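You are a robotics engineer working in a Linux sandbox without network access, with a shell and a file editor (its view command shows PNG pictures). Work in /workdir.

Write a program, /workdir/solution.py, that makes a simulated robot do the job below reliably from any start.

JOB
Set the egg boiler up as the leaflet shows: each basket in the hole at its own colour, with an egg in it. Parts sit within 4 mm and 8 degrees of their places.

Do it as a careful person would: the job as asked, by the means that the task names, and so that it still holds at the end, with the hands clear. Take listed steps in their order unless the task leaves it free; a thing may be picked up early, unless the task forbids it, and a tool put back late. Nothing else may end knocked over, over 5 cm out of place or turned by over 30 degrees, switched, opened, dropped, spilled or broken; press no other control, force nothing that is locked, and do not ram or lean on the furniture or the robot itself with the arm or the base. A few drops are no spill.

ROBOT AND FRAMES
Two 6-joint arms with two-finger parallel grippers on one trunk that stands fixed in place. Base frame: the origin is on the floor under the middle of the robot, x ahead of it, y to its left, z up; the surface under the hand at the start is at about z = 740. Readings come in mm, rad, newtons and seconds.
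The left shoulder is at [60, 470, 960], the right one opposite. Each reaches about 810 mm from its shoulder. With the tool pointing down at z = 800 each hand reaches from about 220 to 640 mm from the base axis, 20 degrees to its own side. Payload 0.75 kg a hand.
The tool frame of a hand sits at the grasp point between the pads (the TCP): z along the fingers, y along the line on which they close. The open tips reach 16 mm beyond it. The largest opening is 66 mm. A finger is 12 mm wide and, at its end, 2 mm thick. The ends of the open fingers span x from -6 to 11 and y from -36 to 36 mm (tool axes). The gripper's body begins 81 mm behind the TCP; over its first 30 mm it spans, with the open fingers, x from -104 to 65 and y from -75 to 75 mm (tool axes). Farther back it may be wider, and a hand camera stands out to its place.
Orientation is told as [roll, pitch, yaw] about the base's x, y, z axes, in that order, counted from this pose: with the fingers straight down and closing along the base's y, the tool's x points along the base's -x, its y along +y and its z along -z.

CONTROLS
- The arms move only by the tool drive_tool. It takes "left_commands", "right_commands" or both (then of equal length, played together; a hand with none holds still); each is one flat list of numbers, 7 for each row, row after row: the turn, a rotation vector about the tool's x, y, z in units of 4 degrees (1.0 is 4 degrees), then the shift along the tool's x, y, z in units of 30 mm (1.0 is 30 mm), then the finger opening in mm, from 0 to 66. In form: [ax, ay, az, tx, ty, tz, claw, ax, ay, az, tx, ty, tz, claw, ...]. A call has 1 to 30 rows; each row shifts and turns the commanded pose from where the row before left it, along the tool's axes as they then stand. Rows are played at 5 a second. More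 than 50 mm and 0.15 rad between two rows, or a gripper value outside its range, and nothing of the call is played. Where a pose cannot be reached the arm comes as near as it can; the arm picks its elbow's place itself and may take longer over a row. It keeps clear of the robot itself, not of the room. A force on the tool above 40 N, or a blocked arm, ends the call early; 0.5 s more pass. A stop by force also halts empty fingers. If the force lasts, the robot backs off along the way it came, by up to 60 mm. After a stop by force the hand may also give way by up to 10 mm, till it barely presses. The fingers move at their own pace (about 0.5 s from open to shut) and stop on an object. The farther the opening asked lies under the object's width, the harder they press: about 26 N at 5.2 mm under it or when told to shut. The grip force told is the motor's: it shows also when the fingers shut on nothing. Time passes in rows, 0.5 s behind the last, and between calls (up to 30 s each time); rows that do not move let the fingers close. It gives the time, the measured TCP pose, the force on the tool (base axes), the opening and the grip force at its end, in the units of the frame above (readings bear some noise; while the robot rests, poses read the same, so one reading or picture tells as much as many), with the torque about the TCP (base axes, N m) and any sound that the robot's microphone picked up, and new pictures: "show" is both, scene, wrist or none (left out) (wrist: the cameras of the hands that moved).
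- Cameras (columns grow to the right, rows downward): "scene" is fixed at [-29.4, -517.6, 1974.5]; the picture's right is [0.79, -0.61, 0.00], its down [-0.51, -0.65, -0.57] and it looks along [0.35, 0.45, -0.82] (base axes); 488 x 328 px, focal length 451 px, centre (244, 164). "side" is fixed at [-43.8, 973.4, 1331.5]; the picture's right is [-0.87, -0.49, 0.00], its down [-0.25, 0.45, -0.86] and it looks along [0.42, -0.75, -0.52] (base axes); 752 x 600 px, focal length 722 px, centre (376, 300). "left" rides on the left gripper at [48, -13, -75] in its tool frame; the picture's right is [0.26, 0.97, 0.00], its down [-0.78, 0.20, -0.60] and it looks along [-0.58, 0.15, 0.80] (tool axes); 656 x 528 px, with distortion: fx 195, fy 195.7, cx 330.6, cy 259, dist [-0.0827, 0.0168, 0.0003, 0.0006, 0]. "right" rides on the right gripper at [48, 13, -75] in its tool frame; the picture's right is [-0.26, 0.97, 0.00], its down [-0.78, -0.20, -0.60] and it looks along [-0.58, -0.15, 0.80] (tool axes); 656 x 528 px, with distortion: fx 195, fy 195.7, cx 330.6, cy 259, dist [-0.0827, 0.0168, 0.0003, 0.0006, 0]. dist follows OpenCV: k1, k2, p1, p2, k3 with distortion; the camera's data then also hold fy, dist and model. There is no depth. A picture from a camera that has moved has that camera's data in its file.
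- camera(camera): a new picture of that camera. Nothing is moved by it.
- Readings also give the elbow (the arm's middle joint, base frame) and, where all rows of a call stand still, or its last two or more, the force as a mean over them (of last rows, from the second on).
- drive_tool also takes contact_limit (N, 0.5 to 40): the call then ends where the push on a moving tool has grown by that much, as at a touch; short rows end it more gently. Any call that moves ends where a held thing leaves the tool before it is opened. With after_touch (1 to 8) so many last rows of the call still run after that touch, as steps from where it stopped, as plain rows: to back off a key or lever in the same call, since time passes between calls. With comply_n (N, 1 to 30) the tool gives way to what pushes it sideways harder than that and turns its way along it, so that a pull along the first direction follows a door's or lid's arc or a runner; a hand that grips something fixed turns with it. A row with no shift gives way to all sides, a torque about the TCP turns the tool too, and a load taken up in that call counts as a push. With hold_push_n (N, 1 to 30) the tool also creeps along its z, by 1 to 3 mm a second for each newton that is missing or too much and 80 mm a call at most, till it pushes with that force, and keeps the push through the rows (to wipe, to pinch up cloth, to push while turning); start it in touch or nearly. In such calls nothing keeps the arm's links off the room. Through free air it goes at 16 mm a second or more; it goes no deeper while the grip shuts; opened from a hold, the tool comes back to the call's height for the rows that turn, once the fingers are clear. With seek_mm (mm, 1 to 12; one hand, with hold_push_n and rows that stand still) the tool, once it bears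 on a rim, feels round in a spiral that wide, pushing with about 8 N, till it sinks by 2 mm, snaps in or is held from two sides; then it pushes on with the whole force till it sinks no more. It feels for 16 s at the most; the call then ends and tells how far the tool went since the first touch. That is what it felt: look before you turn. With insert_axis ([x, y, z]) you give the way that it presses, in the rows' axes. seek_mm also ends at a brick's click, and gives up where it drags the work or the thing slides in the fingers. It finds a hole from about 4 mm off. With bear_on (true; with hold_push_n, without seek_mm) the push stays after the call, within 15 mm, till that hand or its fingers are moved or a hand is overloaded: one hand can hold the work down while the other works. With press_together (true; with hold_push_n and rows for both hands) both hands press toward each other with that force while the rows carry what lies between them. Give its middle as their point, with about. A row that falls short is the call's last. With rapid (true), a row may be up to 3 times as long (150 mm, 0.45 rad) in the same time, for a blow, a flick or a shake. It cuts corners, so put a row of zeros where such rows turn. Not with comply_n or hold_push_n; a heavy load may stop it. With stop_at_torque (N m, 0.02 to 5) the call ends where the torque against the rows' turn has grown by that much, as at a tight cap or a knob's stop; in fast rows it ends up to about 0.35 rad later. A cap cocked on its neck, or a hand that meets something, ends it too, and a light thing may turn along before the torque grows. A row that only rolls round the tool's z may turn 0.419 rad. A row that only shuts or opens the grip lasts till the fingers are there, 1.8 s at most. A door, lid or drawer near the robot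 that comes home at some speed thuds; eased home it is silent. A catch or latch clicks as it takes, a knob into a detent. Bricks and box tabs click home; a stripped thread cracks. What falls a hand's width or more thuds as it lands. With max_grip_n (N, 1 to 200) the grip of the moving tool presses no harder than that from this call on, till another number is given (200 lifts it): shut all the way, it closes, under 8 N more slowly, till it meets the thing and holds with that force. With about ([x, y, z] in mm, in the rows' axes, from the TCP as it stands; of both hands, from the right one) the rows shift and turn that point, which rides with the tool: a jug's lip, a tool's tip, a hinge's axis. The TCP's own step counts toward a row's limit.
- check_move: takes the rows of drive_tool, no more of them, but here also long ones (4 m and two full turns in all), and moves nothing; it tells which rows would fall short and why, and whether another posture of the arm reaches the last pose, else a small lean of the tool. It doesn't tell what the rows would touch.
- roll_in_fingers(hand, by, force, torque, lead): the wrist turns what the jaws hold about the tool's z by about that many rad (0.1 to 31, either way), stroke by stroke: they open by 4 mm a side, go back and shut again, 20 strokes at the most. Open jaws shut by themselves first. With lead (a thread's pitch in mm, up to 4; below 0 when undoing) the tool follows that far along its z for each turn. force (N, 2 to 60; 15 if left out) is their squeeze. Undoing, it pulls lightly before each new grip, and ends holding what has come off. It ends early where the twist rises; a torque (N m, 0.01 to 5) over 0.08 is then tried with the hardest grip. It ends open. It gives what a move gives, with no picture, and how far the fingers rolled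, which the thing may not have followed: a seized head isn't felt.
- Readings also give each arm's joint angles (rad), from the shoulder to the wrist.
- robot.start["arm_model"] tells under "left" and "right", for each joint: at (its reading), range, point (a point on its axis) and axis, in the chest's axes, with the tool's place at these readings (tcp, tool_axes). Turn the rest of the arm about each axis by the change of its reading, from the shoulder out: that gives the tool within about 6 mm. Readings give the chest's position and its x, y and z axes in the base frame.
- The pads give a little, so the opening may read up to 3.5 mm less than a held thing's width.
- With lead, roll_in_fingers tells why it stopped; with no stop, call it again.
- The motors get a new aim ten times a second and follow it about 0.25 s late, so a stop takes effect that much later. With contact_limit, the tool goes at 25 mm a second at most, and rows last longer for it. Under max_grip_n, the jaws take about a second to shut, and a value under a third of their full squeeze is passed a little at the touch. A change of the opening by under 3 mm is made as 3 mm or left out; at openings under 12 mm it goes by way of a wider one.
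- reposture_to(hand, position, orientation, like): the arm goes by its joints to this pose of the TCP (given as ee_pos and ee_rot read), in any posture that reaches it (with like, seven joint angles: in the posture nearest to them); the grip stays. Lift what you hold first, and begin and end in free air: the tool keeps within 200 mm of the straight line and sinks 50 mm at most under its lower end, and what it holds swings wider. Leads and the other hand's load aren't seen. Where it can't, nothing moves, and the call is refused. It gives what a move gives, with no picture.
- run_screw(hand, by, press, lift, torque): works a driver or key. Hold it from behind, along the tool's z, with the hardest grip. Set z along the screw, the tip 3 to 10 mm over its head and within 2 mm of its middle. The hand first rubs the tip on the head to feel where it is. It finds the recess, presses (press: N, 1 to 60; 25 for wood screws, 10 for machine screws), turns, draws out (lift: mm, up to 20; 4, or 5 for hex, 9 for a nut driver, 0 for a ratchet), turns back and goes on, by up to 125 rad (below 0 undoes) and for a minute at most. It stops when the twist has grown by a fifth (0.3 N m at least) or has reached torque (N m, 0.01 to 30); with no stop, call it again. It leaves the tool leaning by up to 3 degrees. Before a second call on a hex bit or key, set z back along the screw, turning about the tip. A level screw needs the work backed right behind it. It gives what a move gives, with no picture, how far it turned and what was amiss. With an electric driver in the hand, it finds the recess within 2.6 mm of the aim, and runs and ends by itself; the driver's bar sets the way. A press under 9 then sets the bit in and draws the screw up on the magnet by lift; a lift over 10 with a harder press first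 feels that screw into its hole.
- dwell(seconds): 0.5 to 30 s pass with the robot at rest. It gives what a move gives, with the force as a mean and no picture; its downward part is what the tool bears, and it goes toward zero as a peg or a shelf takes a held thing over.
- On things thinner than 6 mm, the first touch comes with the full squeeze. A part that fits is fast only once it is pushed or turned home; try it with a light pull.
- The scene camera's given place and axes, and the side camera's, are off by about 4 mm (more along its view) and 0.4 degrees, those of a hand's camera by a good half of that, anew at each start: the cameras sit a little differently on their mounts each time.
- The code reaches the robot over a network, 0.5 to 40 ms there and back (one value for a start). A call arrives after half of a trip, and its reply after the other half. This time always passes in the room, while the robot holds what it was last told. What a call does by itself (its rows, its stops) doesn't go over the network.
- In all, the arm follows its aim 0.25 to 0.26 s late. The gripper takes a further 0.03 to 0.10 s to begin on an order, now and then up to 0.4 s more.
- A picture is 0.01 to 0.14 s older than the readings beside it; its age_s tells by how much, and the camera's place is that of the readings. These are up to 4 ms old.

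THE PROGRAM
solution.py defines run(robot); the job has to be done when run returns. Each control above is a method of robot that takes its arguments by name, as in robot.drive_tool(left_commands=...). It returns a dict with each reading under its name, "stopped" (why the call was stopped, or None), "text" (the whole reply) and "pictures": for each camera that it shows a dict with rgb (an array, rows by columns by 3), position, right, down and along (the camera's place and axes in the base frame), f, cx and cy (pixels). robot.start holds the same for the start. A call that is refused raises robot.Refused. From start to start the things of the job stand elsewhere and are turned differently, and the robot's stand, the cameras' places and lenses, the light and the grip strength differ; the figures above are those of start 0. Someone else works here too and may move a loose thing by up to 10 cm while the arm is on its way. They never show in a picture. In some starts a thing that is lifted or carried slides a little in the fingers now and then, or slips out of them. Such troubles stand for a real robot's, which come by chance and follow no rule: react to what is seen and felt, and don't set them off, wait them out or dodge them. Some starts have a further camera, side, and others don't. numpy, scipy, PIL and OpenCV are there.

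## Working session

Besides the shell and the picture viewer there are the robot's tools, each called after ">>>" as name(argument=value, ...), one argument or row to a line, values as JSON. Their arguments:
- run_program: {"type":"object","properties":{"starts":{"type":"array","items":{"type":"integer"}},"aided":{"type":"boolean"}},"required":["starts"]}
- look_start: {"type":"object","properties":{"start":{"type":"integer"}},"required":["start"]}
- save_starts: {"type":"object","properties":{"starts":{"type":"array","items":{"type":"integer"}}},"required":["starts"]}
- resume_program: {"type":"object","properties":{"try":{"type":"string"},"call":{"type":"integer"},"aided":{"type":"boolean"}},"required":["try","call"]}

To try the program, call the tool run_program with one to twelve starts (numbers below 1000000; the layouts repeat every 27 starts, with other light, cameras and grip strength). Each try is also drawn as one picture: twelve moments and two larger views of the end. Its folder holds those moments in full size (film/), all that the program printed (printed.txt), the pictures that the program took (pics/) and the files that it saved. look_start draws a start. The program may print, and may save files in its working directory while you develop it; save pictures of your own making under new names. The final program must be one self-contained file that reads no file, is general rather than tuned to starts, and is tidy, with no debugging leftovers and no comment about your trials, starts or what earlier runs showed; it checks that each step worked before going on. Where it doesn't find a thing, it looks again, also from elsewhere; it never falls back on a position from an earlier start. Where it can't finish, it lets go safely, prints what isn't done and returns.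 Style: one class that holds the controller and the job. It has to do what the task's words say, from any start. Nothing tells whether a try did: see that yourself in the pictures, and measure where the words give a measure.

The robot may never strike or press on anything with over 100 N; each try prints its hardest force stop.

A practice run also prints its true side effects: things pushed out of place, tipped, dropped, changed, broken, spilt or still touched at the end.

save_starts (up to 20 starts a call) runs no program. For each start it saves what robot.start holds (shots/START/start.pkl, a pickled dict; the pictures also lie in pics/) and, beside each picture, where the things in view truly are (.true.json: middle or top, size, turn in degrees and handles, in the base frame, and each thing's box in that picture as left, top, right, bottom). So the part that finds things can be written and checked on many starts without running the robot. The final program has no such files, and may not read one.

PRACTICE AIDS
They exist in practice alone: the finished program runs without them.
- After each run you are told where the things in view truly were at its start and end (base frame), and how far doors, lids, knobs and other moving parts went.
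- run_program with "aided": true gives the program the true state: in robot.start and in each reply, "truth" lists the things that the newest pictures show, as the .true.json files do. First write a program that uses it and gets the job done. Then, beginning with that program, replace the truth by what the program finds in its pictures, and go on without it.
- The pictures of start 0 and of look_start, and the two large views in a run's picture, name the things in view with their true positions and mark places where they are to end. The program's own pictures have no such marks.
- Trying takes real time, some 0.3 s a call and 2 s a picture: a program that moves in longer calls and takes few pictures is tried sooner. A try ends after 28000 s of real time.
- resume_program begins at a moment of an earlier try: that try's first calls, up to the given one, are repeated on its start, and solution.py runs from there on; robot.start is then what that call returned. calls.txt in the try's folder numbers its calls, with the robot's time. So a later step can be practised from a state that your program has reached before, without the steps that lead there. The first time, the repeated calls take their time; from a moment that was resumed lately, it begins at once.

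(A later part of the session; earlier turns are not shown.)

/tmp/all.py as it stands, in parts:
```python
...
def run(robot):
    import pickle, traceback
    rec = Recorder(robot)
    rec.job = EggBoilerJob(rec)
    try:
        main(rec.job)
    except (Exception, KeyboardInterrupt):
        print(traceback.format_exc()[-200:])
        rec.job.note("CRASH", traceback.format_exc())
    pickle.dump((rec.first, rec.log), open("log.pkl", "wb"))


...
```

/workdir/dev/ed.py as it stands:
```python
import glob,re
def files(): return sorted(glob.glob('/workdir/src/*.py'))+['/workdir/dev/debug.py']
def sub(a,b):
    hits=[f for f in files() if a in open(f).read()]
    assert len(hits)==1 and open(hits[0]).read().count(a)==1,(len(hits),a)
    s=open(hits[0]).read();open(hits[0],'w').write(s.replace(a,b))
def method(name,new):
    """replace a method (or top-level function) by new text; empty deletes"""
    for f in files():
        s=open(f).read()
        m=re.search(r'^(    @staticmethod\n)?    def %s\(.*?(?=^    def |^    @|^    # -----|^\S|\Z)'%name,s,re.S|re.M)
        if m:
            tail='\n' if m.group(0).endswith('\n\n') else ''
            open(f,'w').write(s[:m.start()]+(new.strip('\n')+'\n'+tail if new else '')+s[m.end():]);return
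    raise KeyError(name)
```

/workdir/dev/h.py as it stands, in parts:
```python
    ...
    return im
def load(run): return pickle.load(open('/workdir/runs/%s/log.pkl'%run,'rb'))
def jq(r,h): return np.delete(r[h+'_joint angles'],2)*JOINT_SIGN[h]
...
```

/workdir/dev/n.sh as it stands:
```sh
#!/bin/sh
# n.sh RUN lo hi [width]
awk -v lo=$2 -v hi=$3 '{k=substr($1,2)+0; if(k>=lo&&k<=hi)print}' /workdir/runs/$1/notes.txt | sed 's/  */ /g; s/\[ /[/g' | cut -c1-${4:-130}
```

>>> run_program(
  starts=[103,100,101,130,127,128,131,120,121,122,123,124],
  aided=true,
)

```text
start 103: the program ran to its end; ended at 1093 s after 856 calls; force stops 0; side effects: none; picture: runs/015_start103/film.png
truly, at the start (base frame, mm): egg boiler middle [506.0, 294.0, 774.0], turned -79.0 degrees; water pan middle [641.0, 605.0, 775.0], turned 51.0 degrees; basket rack middle [425.0, 601.0, 786.0], turned 92.0 degrees; egg basket middle [305.0, 51.0, 791.0], turned 177.0 degrees; egg basket middle [315.0, -51.0, 791.0], turned -78.0 degrees; egg basket middle [334.0, 338.0, 791.0], turned -12.0 degrees; egg basket middle [343.0, -143.0, 791.0], turned -86.0 degrees; egg basket middle [343.0, 166.0, 791.0], turned -88.0 degrees; egg basket middle [405.0, 58.0, 791.0], turned 129.0 degrees; brown egg middle [503.0, 87.0, 772.0], turned -86.0 degrees; brown egg middle [482.0, -121.0, 768.0], turned -114.0 degrees; brown egg middle [551.0, -228.0, 768.0], turned 9.0 degrees; brown egg middle [646.0, 78.0, 762.0], turned -109.0 degrees; brown egg middle [573.0, 26.0, 772.0], turned -86.0 degrees; brown egg middle [658.0, -60.0, 761.0], turned 45.0 degrees; egg flat middle [540.0, 23.0, 749.0], turned -86.0 degrees
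truly, at the end (base frame, mm): egg boiler middle [506.0, 294.0, 774.0], turned -79.0 degrees; water pan middle [507.0, 293.0, 795.0], turned 100.0 degrees; basket rack middle [505.0, 294.0, 810.0], turned 100.0 degrees; egg basket middle [533.0, 363.0, 815.0], turned -79.0 degrees; egg basket middle [544.0, 301.0, 815.0], turned -82.0 degrees; egg basket middle [554.0, 238.0, 815.0], turned -79.0 degrees; egg basket middle [457.0, 349.0, 815.0], turned 101.0 degrees; egg basket middle [467.0, 287.0, 815.0], turned 99.0 degrees; egg basket middle [479.0, 226.0, 815.0], turned 99.0 degrees; brown egg middle [528.0, 363.0, 796.0], turned -41.0 degrees; brown egg middle [484.0, 227.0, 796.0], turned 144.0 degrees; brown egg middle [473.0, 287.0, 796.0], turned -115.0 degrees; brown egg middle [550.0, 238.0, 796.0], turned 98.0 degrees; brown egg middle [462.0, 350.0, 796.0], turned 145.0 degrees; brown egg middle [540.0, 301.0, 796.0], turned 124.0 degrees

start 100: the program ran to its end; ended at 1077 s after 889 calls; force stops 0; side effects: none; picture: runs/015_start100/film.png
truly, at the start (base frame, mm): egg boiler middle [480.0, 135.0, 774.0], turned -98.0 degrees; water pan middle [579.0, 496.0, 775.0], turned 41.0 degrees; basket rack middle [347.0, 455.0, 786.0], turned 104.0 degrees; egg basket middle [295.0, 28.0, 791.0], turned 78.0 degrees; egg basket middle [299.0, -131.0, 791.0], turned -84.0 degrees; egg basket middle [309.0, 239.0, 791.0], turned 152.0 degrees; egg basket middle [340.0, -275.0, 791.0], turned -98.0 degrees; egg basket middle [298.0, 151.0, 791.0], turned 76.0 degrees; egg basket middle [316.0, -53.0, 791.0], turned -97.0 degrees; brown egg middle [452.0, -68.0, 772.0], turned -101.0 degrees; brown egg middle [440.0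, -132.0, 772.0], turned -101.0 degrees; brown egg middle [462.0, -293.0, 768.0], turned 127.0 degrees; brown egg middle [562.0, -77.0, 768.0], turned 110.0 degrees; brown egg middle [504.0, -145.0, 772.0], turned -101.0 degrees; brown egg middle [668.0, -174.0, 768.0], turned 149.0 degrees; egg flat middle [472.0, -139.0, 749.0], turned -101.0 degrees
truly, at the end (base frame, mm): egg boiler middle [480.0, 135.0, 774.0], turned -98.0 degrees; water pan middle [480.0, 134.0, 795.0], turned 83.0 degrees; basket rack middle [480.0, 135.0, 810.0], turned -97.0 degrees; egg basket middle [526.0, 192.0, 815.0], turned -99.0 degrees; egg basket middle [519.0, 129.0, 815.0], turned -100.0 degrees; egg basket middle [511.0, 67.0, 815.0], turned -94.0 degrees; egg basket middle [449.0, 202.0, 815.0], turned 83.0 degrees; egg basket middle [442.0, 139.0, 815.0], turned 83.0 degrees; egg basket middle [434.0, 77.0, 815.0], turned 82.0 degrees; brown egg middle [521.0, 193.0, 796.0], turned -26.0 degrees; brown egg middle [506.0, 67.0, 796.0], turned -156.0 degrees; brown egg middle [513.0, 131.0, 796.0], turned -100.0 degrees; brown egg middle [454.0, 201.0, 796.0], turned 46.0 degrees; brown egg middle [438.0, 76.0, 796.0], turned -162.0 degrees; brown egg middle [446.0, 139.0, 796.0], turned 126.0 degrees

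start 101: the program ran to its end; ended at 902 s after 765 calls; force stops 0; side effects: none; picture: runs/015_start101/film.png
truly, at the start (base frame, mm): egg boiler middle [481.0, 216.0, 774.0], turned -94.0 degrees; water pan middle [613.0, 529.0, 775.0], turned 175.0 degrees; basket rack middle [336.0, 523.0, 786.0], turned -111.0 degrees; egg basket middle [286.0, 86.0, 791.0], turned -83.0 degrees; egg basket middle [348.0, -81.0, 791.0], turned -133.0 degrees; egg basket middle [311.0, 355.0, 791.0], turned 101.0 degrees; egg basket middle [351.0, -223.0, 791.0], turned -129.0 degrees; egg basket middle [291.0, 223.0, 791.0], turned 0.0 degrees; egg basket middle [374.0, 20.0, 791.0], turned -93.0 degrees; brown egg middle [464.0, -15.0, 772.0], turned -88.0 degrees; brown egg middle [466.0, -81.0, 772.0], turned -88.0 degrees; brown egg middle [469.0, -146.0, 772.0], turned -88.0 degrees; brown egg middle [530.0, -12.0, 772.0], turned -88.0 degrees; brown egg middle [679.0, -109.0, 768.0], turned 96.0 degrees; brown egg middle [442.0, -251.0, 768.0], turned 83.0 degrees; egg flat middle [499.0, -79.0, 749.0], turned -88.0 degrees
truly, at the end (base frame, mm): egg boiler middle [481.0, 216.0, 774.0], turned -94.0 degrees; water pan middle [482.0, 216.0, 795.0], turned 86.0 degrees; basket rack middle [483.0, 216.0, 810.0], turned -94.0 degrees; egg basket middle [525.0, 276.0, 815.0], turned -92.0 degrees; egg basket middle [521.0, 213.0, 815.0], turned -95.0 degrees; egg basket middle [516.0, 150.0, 815.0], turned -95.0 degrees; egg basket middle [448.0, 283.0, 815.0], turned 85.0 degrees; egg basket middle [443.0, 219.0, 815.0], turned 86.0 degrees; egg basket middle [440.0, 155.0, 815.0], turned 90.0 degrees; brown egg middle [520.0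, 277.0, 796.0], turned -24.0 degrees; brown egg middle [454.0, 282.0, 796.0], turned -162.0 degrees; brown egg middle [445.0, 156.0, 796.0], turned 45.0 degrees; brown egg middle [512.0, 151.0, 796.0], turned -77.0 degrees; brown egg middle [448.0, 218.0, 796.0], turned 85.0 degrees; brown egg middle [515.0, 213.0, 796.0], turned -81.0 degrees

start 130: the program ran to its end; ended at 1088 s after 855 calls; force stops 0; side effects: none; picture: runs/015_start130/film.png
truly, at the start (base frame, mm): egg boiler middle [506.0, 294.0, 774.0], turned -79.0 degrees; water pan middle [641.0, 605.0, 775.0], turned 51.0 degrees; basket rack middle [425.0, 601.0, 786.0], turned 92.0 degrees; egg basket middle [305.0, 51.0, 791.0], turned 177.0 degrees; egg basket middle [315.0, -51.0, 791.0], turned -78.0 degrees; egg basket middle [334.0, 338.0, 791.0], turned -12.0 degrees; egg basket middle [343.0, -143.0, 791.0], turned -86.0 degrees; egg basket middle [343.0, 166.0, 791.0], turned -88.0 degrees; egg basket middle [405.0, 58.0, 791.0], turned 129.0 degrees; brown egg middle [503.0, 87.0, 772.0], turned -86.0 degrees; brown egg middle [482.0, -121.0, 768.0], turned -114.0 degrees; brown egg middle [551.0, -228.0, 768.0], turned 9.0 degrees; brown egg middle [646.0, 78.0, 762.0], turned -109.0 degrees; brown egg middle [573.0, 26.0, 772.0], turned -86.0 degrees; brown egg middle [658.0, -60.0, 761.0], turned 45.0 degrees; egg flat middle [540.0, 23.0, 749.0], turned -86.0 degrees
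truly, at the end (base frame, mm): egg boiler middle [506.0, 294.0, 774.0], turned -79.0 degrees; water pan middle [507.0, 293.0, 795.0], turned 101.0 degrees; basket rack middle [506.0, 294.0, 810.0], turned 101.0 degrees; egg basket middle [533.0, 363.0, 815.0], turned -79.0 degrees; egg basket middle [545.0, 301.0, 815.0], turned -81.0 degrees; egg basket middle [556.0, 239.0, 815.0], turned -80.0 degrees; egg basket middle [457.0, 348.0, 815.0], turned 99.0 degrees; egg basket middle [469.0, 287.0, 815.0], turned 101.0 degrees; egg basket middle [479.0, 225.0, 815.0], turned 101.0 degrees; brown egg middle [528.0, 361.0, 796.0], turned -24.0 degrees; brown egg middle [484.0, 227.0, 796.0], turned -125.0 degrees; brown egg middle [475.0, 287.0, 796.0], turned -109.0 degrees; brown egg middle [462.0, 350.0, 796.0], turned 53.0 degrees; brown egg middle [552.0, 238.0, 796.0], turned -55.0 degrees; brown egg middle [540.0, 300.0, 796.0], turned 117.0 degrees

start 127: the program ran to its end; ended at 1195 s after 958 calls; force stops 0; side effects: none; picture: runs/015_start127/film.png
truly, at the start (base frame, mm): egg boiler middle [480.0, 135.0, 774.0], turned -98.0 degrees; water pan middle [579.0, 496.0, 775.0], turned 41.0 degrees; basket rack middle [347.0, 455.0, 786.0], turned 104.0 degrees; egg basket middle [295.0, 28.0, 791.0], turned 78.0 degrees; egg basket middle [299.0, -131.0, 791.0], turned -84.0 degrees; egg basket middle [309.0, 239.0, 791.0], turned 152.0 degrees; egg basket middle [340.0, -275.0, 791.0], turned -98.0 degrees; egg basket middle [298.0, 151.0, 791.0], turned 76.0 degrees; egg basket middle [316.0, -53.0, 791.0], turned -97.0 degrees; brown egg middle [452.0, -68.0, 772.0], turned -101.0 degrees; brown egg middle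 [440.0, -132.0, 772.0], turned -101.0 degrees; brown egg middle [462.0, -293.0, 768.0], turned 127.0 degrees; brown egg middle [562.0, -77.0, 768.0], turned 110.0 degrees; brown egg middle [504.0, -145.0, 772.0], turned -101.0 degrees; brown egg middle [668.0, -174.0, 768.0], turned 149.0 degrees; egg flat middle [472.0, -139.0, 749.0], turned -101.0 degrees
truly, at the end (base frame, mm): egg boiler middle [480.0, 135.0, 774.0], turned -98.0 degrees; water pan middle [481.0, 134.0, 795.0], turned 82.0 degrees; basket rack middle [481.0, 135.0, 810.0], turned -97.0 degrees; egg basket middle [526.0, 192.0, 815.0], turned -97.0 degrees; egg basket middle [519.0, 129.0, 815.0], turned -99.0 degrees; egg basket middle [512.0, 68.0, 815.0], turned -98.0 degrees; egg basket middle [451.0, 201.0, 815.0], turned 81.0 degrees; egg basket middle [443.0, 139.0, 815.0], turned 83.0 degrees; egg basket middle [435.0, 78.0, 815.0], turned 83.0 degrees; brown egg middle [521.0, 191.0, 796.0], turned -32.0 degrees; brown egg middle [506.0, 68.0, 796.0], turned 89.0 degrees; brown egg middle [514.0, 129.0, 796.0], turned -91.0 degrees; brown egg middle [456.0, 200.0, 796.0], turned -65.0 degrees; brown egg middle [441.0, 77.0, 796.0], turned -164.0 degrees; brown egg middle [448.0, 138.0, 796.0], turned 135.0 degrees

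start 128: the program ran to its end; ended at 1086 s after 898 calls; force stops 0; side effects: none; picture: runs/015_start128/film.png
truly, at the start (base frame, mm): egg boiler middle [481.0, 216.0, 774.0], turned -94.0 degrees; water pan middle [613.0, 529.0, 775.0], turned 175.0 degrees; basket rack middle [336.0, 524.0, 786.0], turned -111.0 degrees; egg basket middle [286.0, 86.0, 791.0], turned -83.0 degrees; egg basket middle [348.0, -81.0, 791.0], turned -133.0 degrees; egg basket middle [311.0, 355.0, 791.0], turned 101.0 degrees; egg basket middle [351.0, -222.0, 791.0], turned -129.0 degrees; egg basket middle [290.0, 223.0, 791.0], turned 0.0 degrees; egg basket middle [374.0, 20.0, 791.0], turned -93.0 degrees; brown egg middle [464.0, -14.0, 772.0], turned -88.0 degrees; brown egg middle [466.0, -80.0, 772.0], turned -88.0 degrees; brown egg middle [469.0, -146.0, 772.0], turned -88.0 degrees; brown egg middle [530.0, -12.0, 772.0], turned -88.0 degrees; brown egg middle [679.0, -109.0, 768.0], turned 96.0 degrees; brown egg middle [442.0, -250.0, 768.0], turned 83.0 degrees; egg flat middle [499.0, -79.0, 749.0], turned -88.0 degrees
truly, at the end (base frame, mm): egg boiler middle [481.0, 216.0, 774.0], turned -94.0 degrees; water pan middle [482.0, 215.0, 795.0], turned 86.0 degrees; basket rack middle [481.0, 215.0, 810.0], turned -94.0 degrees; egg basket middle [525.0, 274.0, 815.0], turned -94.0 degrees; egg basket middle [519.0, 213.0, 815.0], turned -94.0 degrees; egg basket middle [515.0, 149.0, 815.0], turned -95.0 degrees; egg basket middle [447.0, 281.0, 815.0], turned 86.0 degrees; egg basket middle [443.0, 218.0, 815.0], turned 86.0 degrees; egg basket middle [439.0, 155.0, 815.0], turned 87.0 degrees; brown egg middle [521.0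, 275.0, 796.0], turned -33.0 degrees; brown egg middle [452.0, 280.0, 796.0], turned 69.0 degrees; brown egg middle [444.0, 156.0, 796.0], turned 92.0 degrees; brown egg middle [511.0, 149.0, 796.0], turned 31.0 degrees; brown egg middle [447.0, 218.0, 796.0], turned 93.0 degrees; brown egg middle [513.0, 214.0, 796.0], turned -154.0 degrees

start 131: the program ran to its end; ended at 1091 s after 855 calls; force stops 0; side effects: none; picture: runs/015_start131/film.png
truly, at the start (base frame, mm): egg boiler middle [517.0, 197.0, 774.0], turned -88.0 degrees; water pan middle [580.0, 531.0, 775.0], turned 2.0 degrees; basket rack middle [380.0, 494.0, 786.0], turned -90.0 degrees; egg basket middle [331.0, 99.0, 791.0], turned -3.0 degrees; egg basket middle [427.0, -96.0, 791.0], turned -113.0 degrees; egg basket middle [369.0, 337.0, 791.0], turned -96.0 degrees; egg basket middle [331.0, -292.0, 791.0], turned -106.0 degrees; egg basket middle [324.0, 191.0, 791.0], turned -98.0 degrees; egg basket middle [364.0, 21.0, 791.0], turned -75.0 degrees; brown egg middle [409.0, 5.0, 761.0], turned -129.0 degrees; brown egg middle [312.0, -165.0, 768.0], turned 21.0 degrees; brown egg middle [429.0, -240.0, 768.0], turned 84.0 degrees; brown egg middle [584.0, -23.0, 772.0], turned -90.0 degrees; brown egg middle [584.0, -89.0, 772.0], turned -90.0 degrees; brown egg middle [684.0, -172.0, 768.0], turned 0.0 degrees; egg flat middle [551.0, -89.0, 749.0], turned -90.0 degrees
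truly, at the end (base frame, mm): egg boiler middle [517.0, 197.0, 774.0], turned -88.0 degrees; water pan middle [517.0, 198.0, 795.0], turned -88.0 degrees; basket rack middle [517.0, 197.0, 810.0], turned -87.0 degrees; egg basket middle [552.0, 262.0, 815.0], turned -86.0 degrees; egg basket middle [555.0, 198.0, 815.0], turned -91.0 degrees; egg basket middle [558.0, 137.0, 815.0], turned -87.0 degrees; egg basket middle [474.0, 259.0, 815.0], turned 93.0 degrees; egg basket middle [479.0, 195.0, 815.0], turned 93.0 degrees; egg basket middle [482.0, 133.0, 815.0], turned 93.0 degrees; brown egg middle [547.0, 261.0, 796.0], turned 110.0 degrees; brown egg middle [555.0, 136.0, 796.0], turned 150.0 degrees; brown egg middle [549.0, 198.0, 796.0], turned -71.0 degrees; brown egg middle [478.0, 260.0, 796.0], turned 116.0 degrees; brown egg middle [487.0, 134.0, 796.0], turned -160.0 degrees; brown egg middle [482.0, 197.0, 796.0], turned -87.0 degrees

start 120: the program ran to its end; ended at 1131 s after 890 calls; force stops 0; side effects: none; picture: runs/015_start120/film.png
truly, at the start (base frame, mm): egg boiler middle [548.0, 162.0, 774.0], turned -103.0 degrees; water pan middle [641.0, 494.0, 775.0], turned 12.0 degrees; basket rack middle [347.0, 446.0, 786.0], turned -94.0 degrees; egg basket middle [365.0, 15.0, 791.0], turned -107.0 degrees; egg basket middle [394.0, -148.0, 791.0], turned -89.0 degrees; egg basket middle [364.0, 283.0, 791.0], turned -74.0 degrees; egg basket middle [345.0, -231.0, 791.0], turned -87.0 degrees; egg basket middle [330.0, 136.0, 791.0], turned 35.0 degrees; egg basket middle [391.0, -74.0, 791.0], turned -84.0 degrees; brown egg middle [462.0, -36.0, 768.0], turned 83.0 degrees; brown egg middle [517.0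, -140.0, 772.0], turned -90.0 degrees; brown egg middle [467.0, -238.0, 768.0], turned -155.0 degrees; brown egg middle [654.0, -104.0, 768.0], turned 176.0 degrees; brown egg middle [583.0, -140.0, 772.0], turned -90.0 degrees; brown egg middle [545.0, -286.0, 768.0], turned -152.0 degrees; paddle wheel middle [381.0, -855.0, 760.0], turned -90.0 degrees
truly, at the end (base frame, mm): egg boiler middle [548.0, 162.0, 774.0], turned -103.0 degrees; water pan middle [550.0, 163.0, 795.0], turned 77.0 degrees; basket rack middle [548.0, 163.0, 810.0], turned 77.0 degrees; egg basket middle [599.0, 217.0, 815.0], turned -104.0 degrees; egg basket middle [586.0, 154.0, 815.0], turned -103.0 degrees; egg basket middle [570.0, 93.0, 815.0], turned -99.0 degrees; egg basket middle [525.0, 234.0, 815.0], turned 78.0 degrees; egg basket middle [511.0, 172.0, 815.0], turned 77.0 degrees; egg basket middle [496.0, 111.0, 815.0], turned 75.0 degrees; brown egg middle [594.0, 217.0, 796.0], turned 141.0 degrees; brown egg middle [566.0, 93.0, 796.0], turned 118.0 degrees; brown egg middle [502.0, 111.0, 796.0], turned 60.0 degrees; brown egg middle [580.0, 156.0, 796.0], turned -164.0 degrees; brown egg middle [530.0, 232.0, 796.0], turned -152.0 degrees; brown egg middle [515.0, 171.0, 796.0], turned -52.0 degrees

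start 121: the program ran to its end; ended at 1161 s after 936 calls; force stops 0; side effects: none; picture: runs/015_start121/film.png
truly, at the start (base frame, mm): egg boiler middle [535.0, 208.0, 774.0], turned 173.0 degrees; water pan middle [533.0, 497.0, 775.0], turned 90.0 degrees; basket rack middle [359.0, 555.0, 786.0], turned -86.0 degrees; egg basket middle [327.0, 129.0, 791.0], turned 127.0 degrees; egg basket middle [352.0, -36.0, 791.0], turned -98.0 degrees; egg basket middle [380.0, 376.0, 791.0], turned -106.0 degrees; egg basket middle [332.0, -118.0, 791.0], turned -76.0 degrees; egg basket middle [332.0, 214.0, 791.0], turned -88.0 degrees; egg basket middle [413.0, 46.0, 791.0], turned -86.0 degrees; brown egg middle [503.0, 20.0, 772.0], turned -86.0 degrees; brown egg middle [507.0, -46.0, 772.0], turned -86.0 degrees; brown egg middle [434.0, -132.0, 768.0], turned -140.0 degrees; brown egg middle [569.0, 24.0, 772.0], turned -86.0 degrees; brown egg middle [670.0, -73.0, 768.0], turned 82.0 degrees; brown egg middle [619.0, -173.0, 768.0], turned 14.0 degrees; egg flat middle [540.0, -44.0, 749.0], turned -86.0 degrees
truly, at the end (base frame, mm): egg boiler middle [535.0, 208.0, 774.0], turned 173.0 degrees; water pan middle [536.0, 207.0, 795.0], turned -7.0 degrees; basket rack middle [536.0, 208.0, 810.0], turned 173.0 degrees; egg basket middle [593.0, 162.0, 815.0], turned 175.0 degrees; egg basket middle [531.0, 170.0, 815.0], turned 176.0 degrees; egg basket middle [468.0, 177.0, 815.0], turned 173.0 degrees; egg basket middle [603.0, 239.0, 815.0], turned -6.0 degrees; egg basket middle [540.0, 247.0, 815.0], turned -7.0 degrees; egg basket middle [478.0, 255.0, 815.0], turned -6.0 degrees; brown egg middle [592.0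, 167.0, 796.0], turned -121.0 degrees; brown egg middle [539.0, 243.0, 796.0], turned 94.0 degrees; brown egg middle [602.0, 235.0, 796.0], turned -84.0 degrees; brown egg middle [469.0, 181.0, 796.0], turned -45.0 degrees; brown egg middle [477.0, 250.0, 796.0], turned 14.0 degrees; brown egg middle [531.0, 174.0, 796.0], turned 13.0 degrees

start 122: the program ran to its end; ended at 1395 s after 961 calls; force stops 0; side effects: none; picture: runs/015_start122/film.png
truly, at the start (base frame, mm): egg boiler middle [478.0, 307.0, 774.0], turned -90.0 degrees; water pan middle [579.0, 658.0, 775.0], turned 85.0 degrees; basket rack middle [336.0, 576.0, 786.0], turned -78.0 degrees; egg basket middle [298.0, 136.0, 791.0], turned -143.0 degrees; egg basket middle [335.0, -19.0, 791.0], turned -60.0 degrees; egg basket middle [297.0, 386.0, 791.0], turned -116.0 degrees; egg basket middle [324.0, -146.0, 791.0], turned 113.0 degrees; egg basket middle [294.0, 252.0, 791.0], turned 13.0 degrees; egg basket middle [377.0, 107.0, 791.0], turned 0.0 degrees; brown egg middle [467.0, 76.0, 772.0], turned -90.0 degrees; brown egg middle [467.0, 10.0, 772.0], turned -90.0 degrees; brown egg middle [500.0, -173.0, 768.0], turned -45.0 degrees; brown egg middle [600.0, 83.0, 768.0], turned 103.0 degrees; brown egg middle [533.0, 10.0, 772.0], turned -90.0 degrees; brown egg middle [637.0, -31.0, 768.0], turned 38.0 degrees; egg flat middle [500.0, 10.0, 749.0], turned -90.0 degrees
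truly, at the end (base frame, mm): egg boiler middle [478.0, 307.0, 774.0], turned -90.0 degrees; water pan middle [478.0, 307.0, 795.0], turned 90.0 degrees; basket rack middle [478.0, 306.0, 810.0], turned -90.0 degrees; egg basket middle [517.0, 369.0, 815.0], turned -89.0 degrees; egg basket middle [517.0, 306.0, 815.0], turned -89.0 degrees; egg basket middle [626.0, 20.0, 761.0], turned 106.0 degrees; egg basket middle [439.0, 368.0, 815.0], turned 91.0 degrees; egg basket middle [440.0, 306.0, 815.0], turned 90.0 degrees; egg basket middle [440.0, 243.0, 815.0], turned 90.0 degrees; brown egg middle [513.0, 368.0, 796.0], turned -32.0 degrees; brown egg middle [601.0, 345.0, 762.0], turned -84.0 degrees; brown egg middle [511.0, 306.0, 796.0], turned -127.0 degrees; brown egg middle [446.0, 306.0, 796.0], turned 101.0 degrees; brown egg middle [444.0, 368.0, 796.0], turned 70.0 degrees; brown egg middle [445.0, 244.0, 796.0], turned 101.0 degrees
Not done: egg 2 is not in its place in green.

start 123: the program ran to its end; ended at 1360 s after 1033 calls; force stops 4, the hardest at 40 N; side effects: none; picture: runs/015_start123/film.png
truly, at the start (base frame, mm): egg boiler middle [543.0, 157.0, 774.0], turned -87.0 degrees; water pan middle [725.0, 475.0, 775.0], turned 22.0 degrees; basket rack middle [404.0, 488.0, 786.0], turned -73.0 degrees; egg basket middle [347.0, 13.0, 791.0], turned 177.0 degrees; egg basket middle [386.0, -164.0, 791.0], turned -135.0 degrees; egg basket middle [326.0, 314.0, 791.0], turned 146.0 degrees; egg basket middle [379.0, -299.0, 791.0], turned 31.0 degrees; egg basket middle [328.0, 144.0, 791.0], turned -13.0 degrees; egg basket middle [378.0, -71.0, 791.0], turned -106.0 degrees; brown egg middle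 [472.0, -81.0, 768.0], turned 6.0 degrees; brown egg middle [517.0, -140.0, 772.0], turned -90.0 degrees; brown egg middle [495.0, -282.0, 768.0], turned 32.0 degrees; brown egg middle [544.0, 0.0, 761.0], turned 7.0 degrees; brown egg middle [670.0, -151.0, 768.0], turned -112.0 degrees; brown egg middle [690.0, -277.0, 768.0], turned -10.0 degrees; egg flat middle [550.0, -140.0, 749.0], turned -90.0 degrees
truly, at the end (base frame, mm): egg boiler middle [543.0, 157.0, 774.0], turned -87.0 degrees; water pan middle [543.0, 158.0, 795.0], turned 93.0 degrees; basket rack middle [543.0, 156.0, 810.0], turned 93.0 degrees; egg basket middle [579.0, 221.0, 815.0], turned -87.0 degrees; egg basket middle [582.0, 159.0, 815.0], turned -86.0 degrees; egg basket middle [585.0, 96.0, 815.0], turned -87.0 degrees; egg basket middle [500.0, 217.0, 815.0], turned 93.0 degrees; egg basket middle [505.0, 154.0, 815.0], turned 93.0 degrees; egg basket middle [508.0, 90.0, 815.0], turned 94.0 degrees; brown egg middle [573.0, 220.0, 796.0], turned 101.0 degrees; brown egg middle [581.0, 94.0, 796.0], turned -117.0 degrees; brown egg middle [504.0, 217.0, 796.0], turned 135.0 degrees; brown egg middle [510.0, 155.0, 796.0], turned -44.0 degrees; brown egg middle [513.0, 89.0, 796.0], turned -148.0 degrees; brown egg middle [577.0, 158.0, 796.0], turned 27.0 degrees

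start 124: the program ran to its end; ended at 1031 s after 816 calls; force stops 0; side effects: none; picture: runs/015_start124/film.png
truly, at the start (base frame, mm): egg boiler middle [512.0, 271.0, 774.0], turned -2.0 degrees; water pan middle [596.0, 540.0, 775.0], turned -87.0 degrees; basket rack middle [394.0, 543.0, 786.0], turned -122.0 degrees; egg basket middle [324.0, 165.0, 791.0], turned -106.0 degrees; egg basket middle [320.0, 63.0, 791.0], turned -4.0 degrees; egg basket middle [329.0, 360.0, 791.0], turned 21.0 degrees; egg basket middle [418.0, -208.0, 791.0], turned 107.0 degrees; egg basket middle [319.0, 249.0, 791.0], turned -88.0 degrees; egg basket middle [409.0, 106.0, 791.0], turned 173.0 degrees; brown egg middle [488.0, 116.0, 761.0], turned -177.0 degrees; brown egg middle [510.0, -33.0, 772.0], turned -88.0 degrees; brown egg middle [512.0, -99.0, 772.0], turned -88.0 degrees; brown egg middle [652.0, 115.0, 768.0], turned 18.0 degrees; brown egg middle [576.0, -32.0, 772.0], turned -88.0 degrees; brown egg middle [680.0, -90.0, 768.0], turned 61.0 degrees; paddle wheel middle [380.0, -755.0, 760.0], turned -90.0 degrees
truly, at the end (base frame, mm): egg boiler middle [512.0, 271.0, 774.0], turned -2.0 degrees; water pan middle [511.0, 270.0, 795.0], turned 178.0 degrees; basket rack middle [511.0, 271.0, 810.0], turned 179.0 degrees; egg basket middle [448.0, 311.0, 815.0], turned -1.0 degrees; egg basket middle [512.0, 309.0, 815.0], turned -2.0 degrees; egg basket middle [574.0, 309.0, 815.0], turned 0.0 degrees; egg basket middle [447.0, 232.0, 815.0], turned 177.0 degrees; egg basket middle [510.0, 231.0, 815.0], turned 179.0 degrees; egg basket middle [574.0, 232.0, 815.0], turned -179.0 degrees; brown egg middle [449.0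, 306.0, 796.0], turned -134.0 degrees; brown egg middle [573.0, 304.0, 796.0], turned 27.0 degrees; brown egg middle [512.0, 304.0, 796.0], turned 15.0 degrees; brown egg middle [447.0, 236.0, 796.0], turned -87.0 degrees; brown egg middle [575.0, 238.0, 796.0], turned 32.0 degrees; brown egg middle [510.0, 237.0, 796.0], turned 166.0 degrees
```

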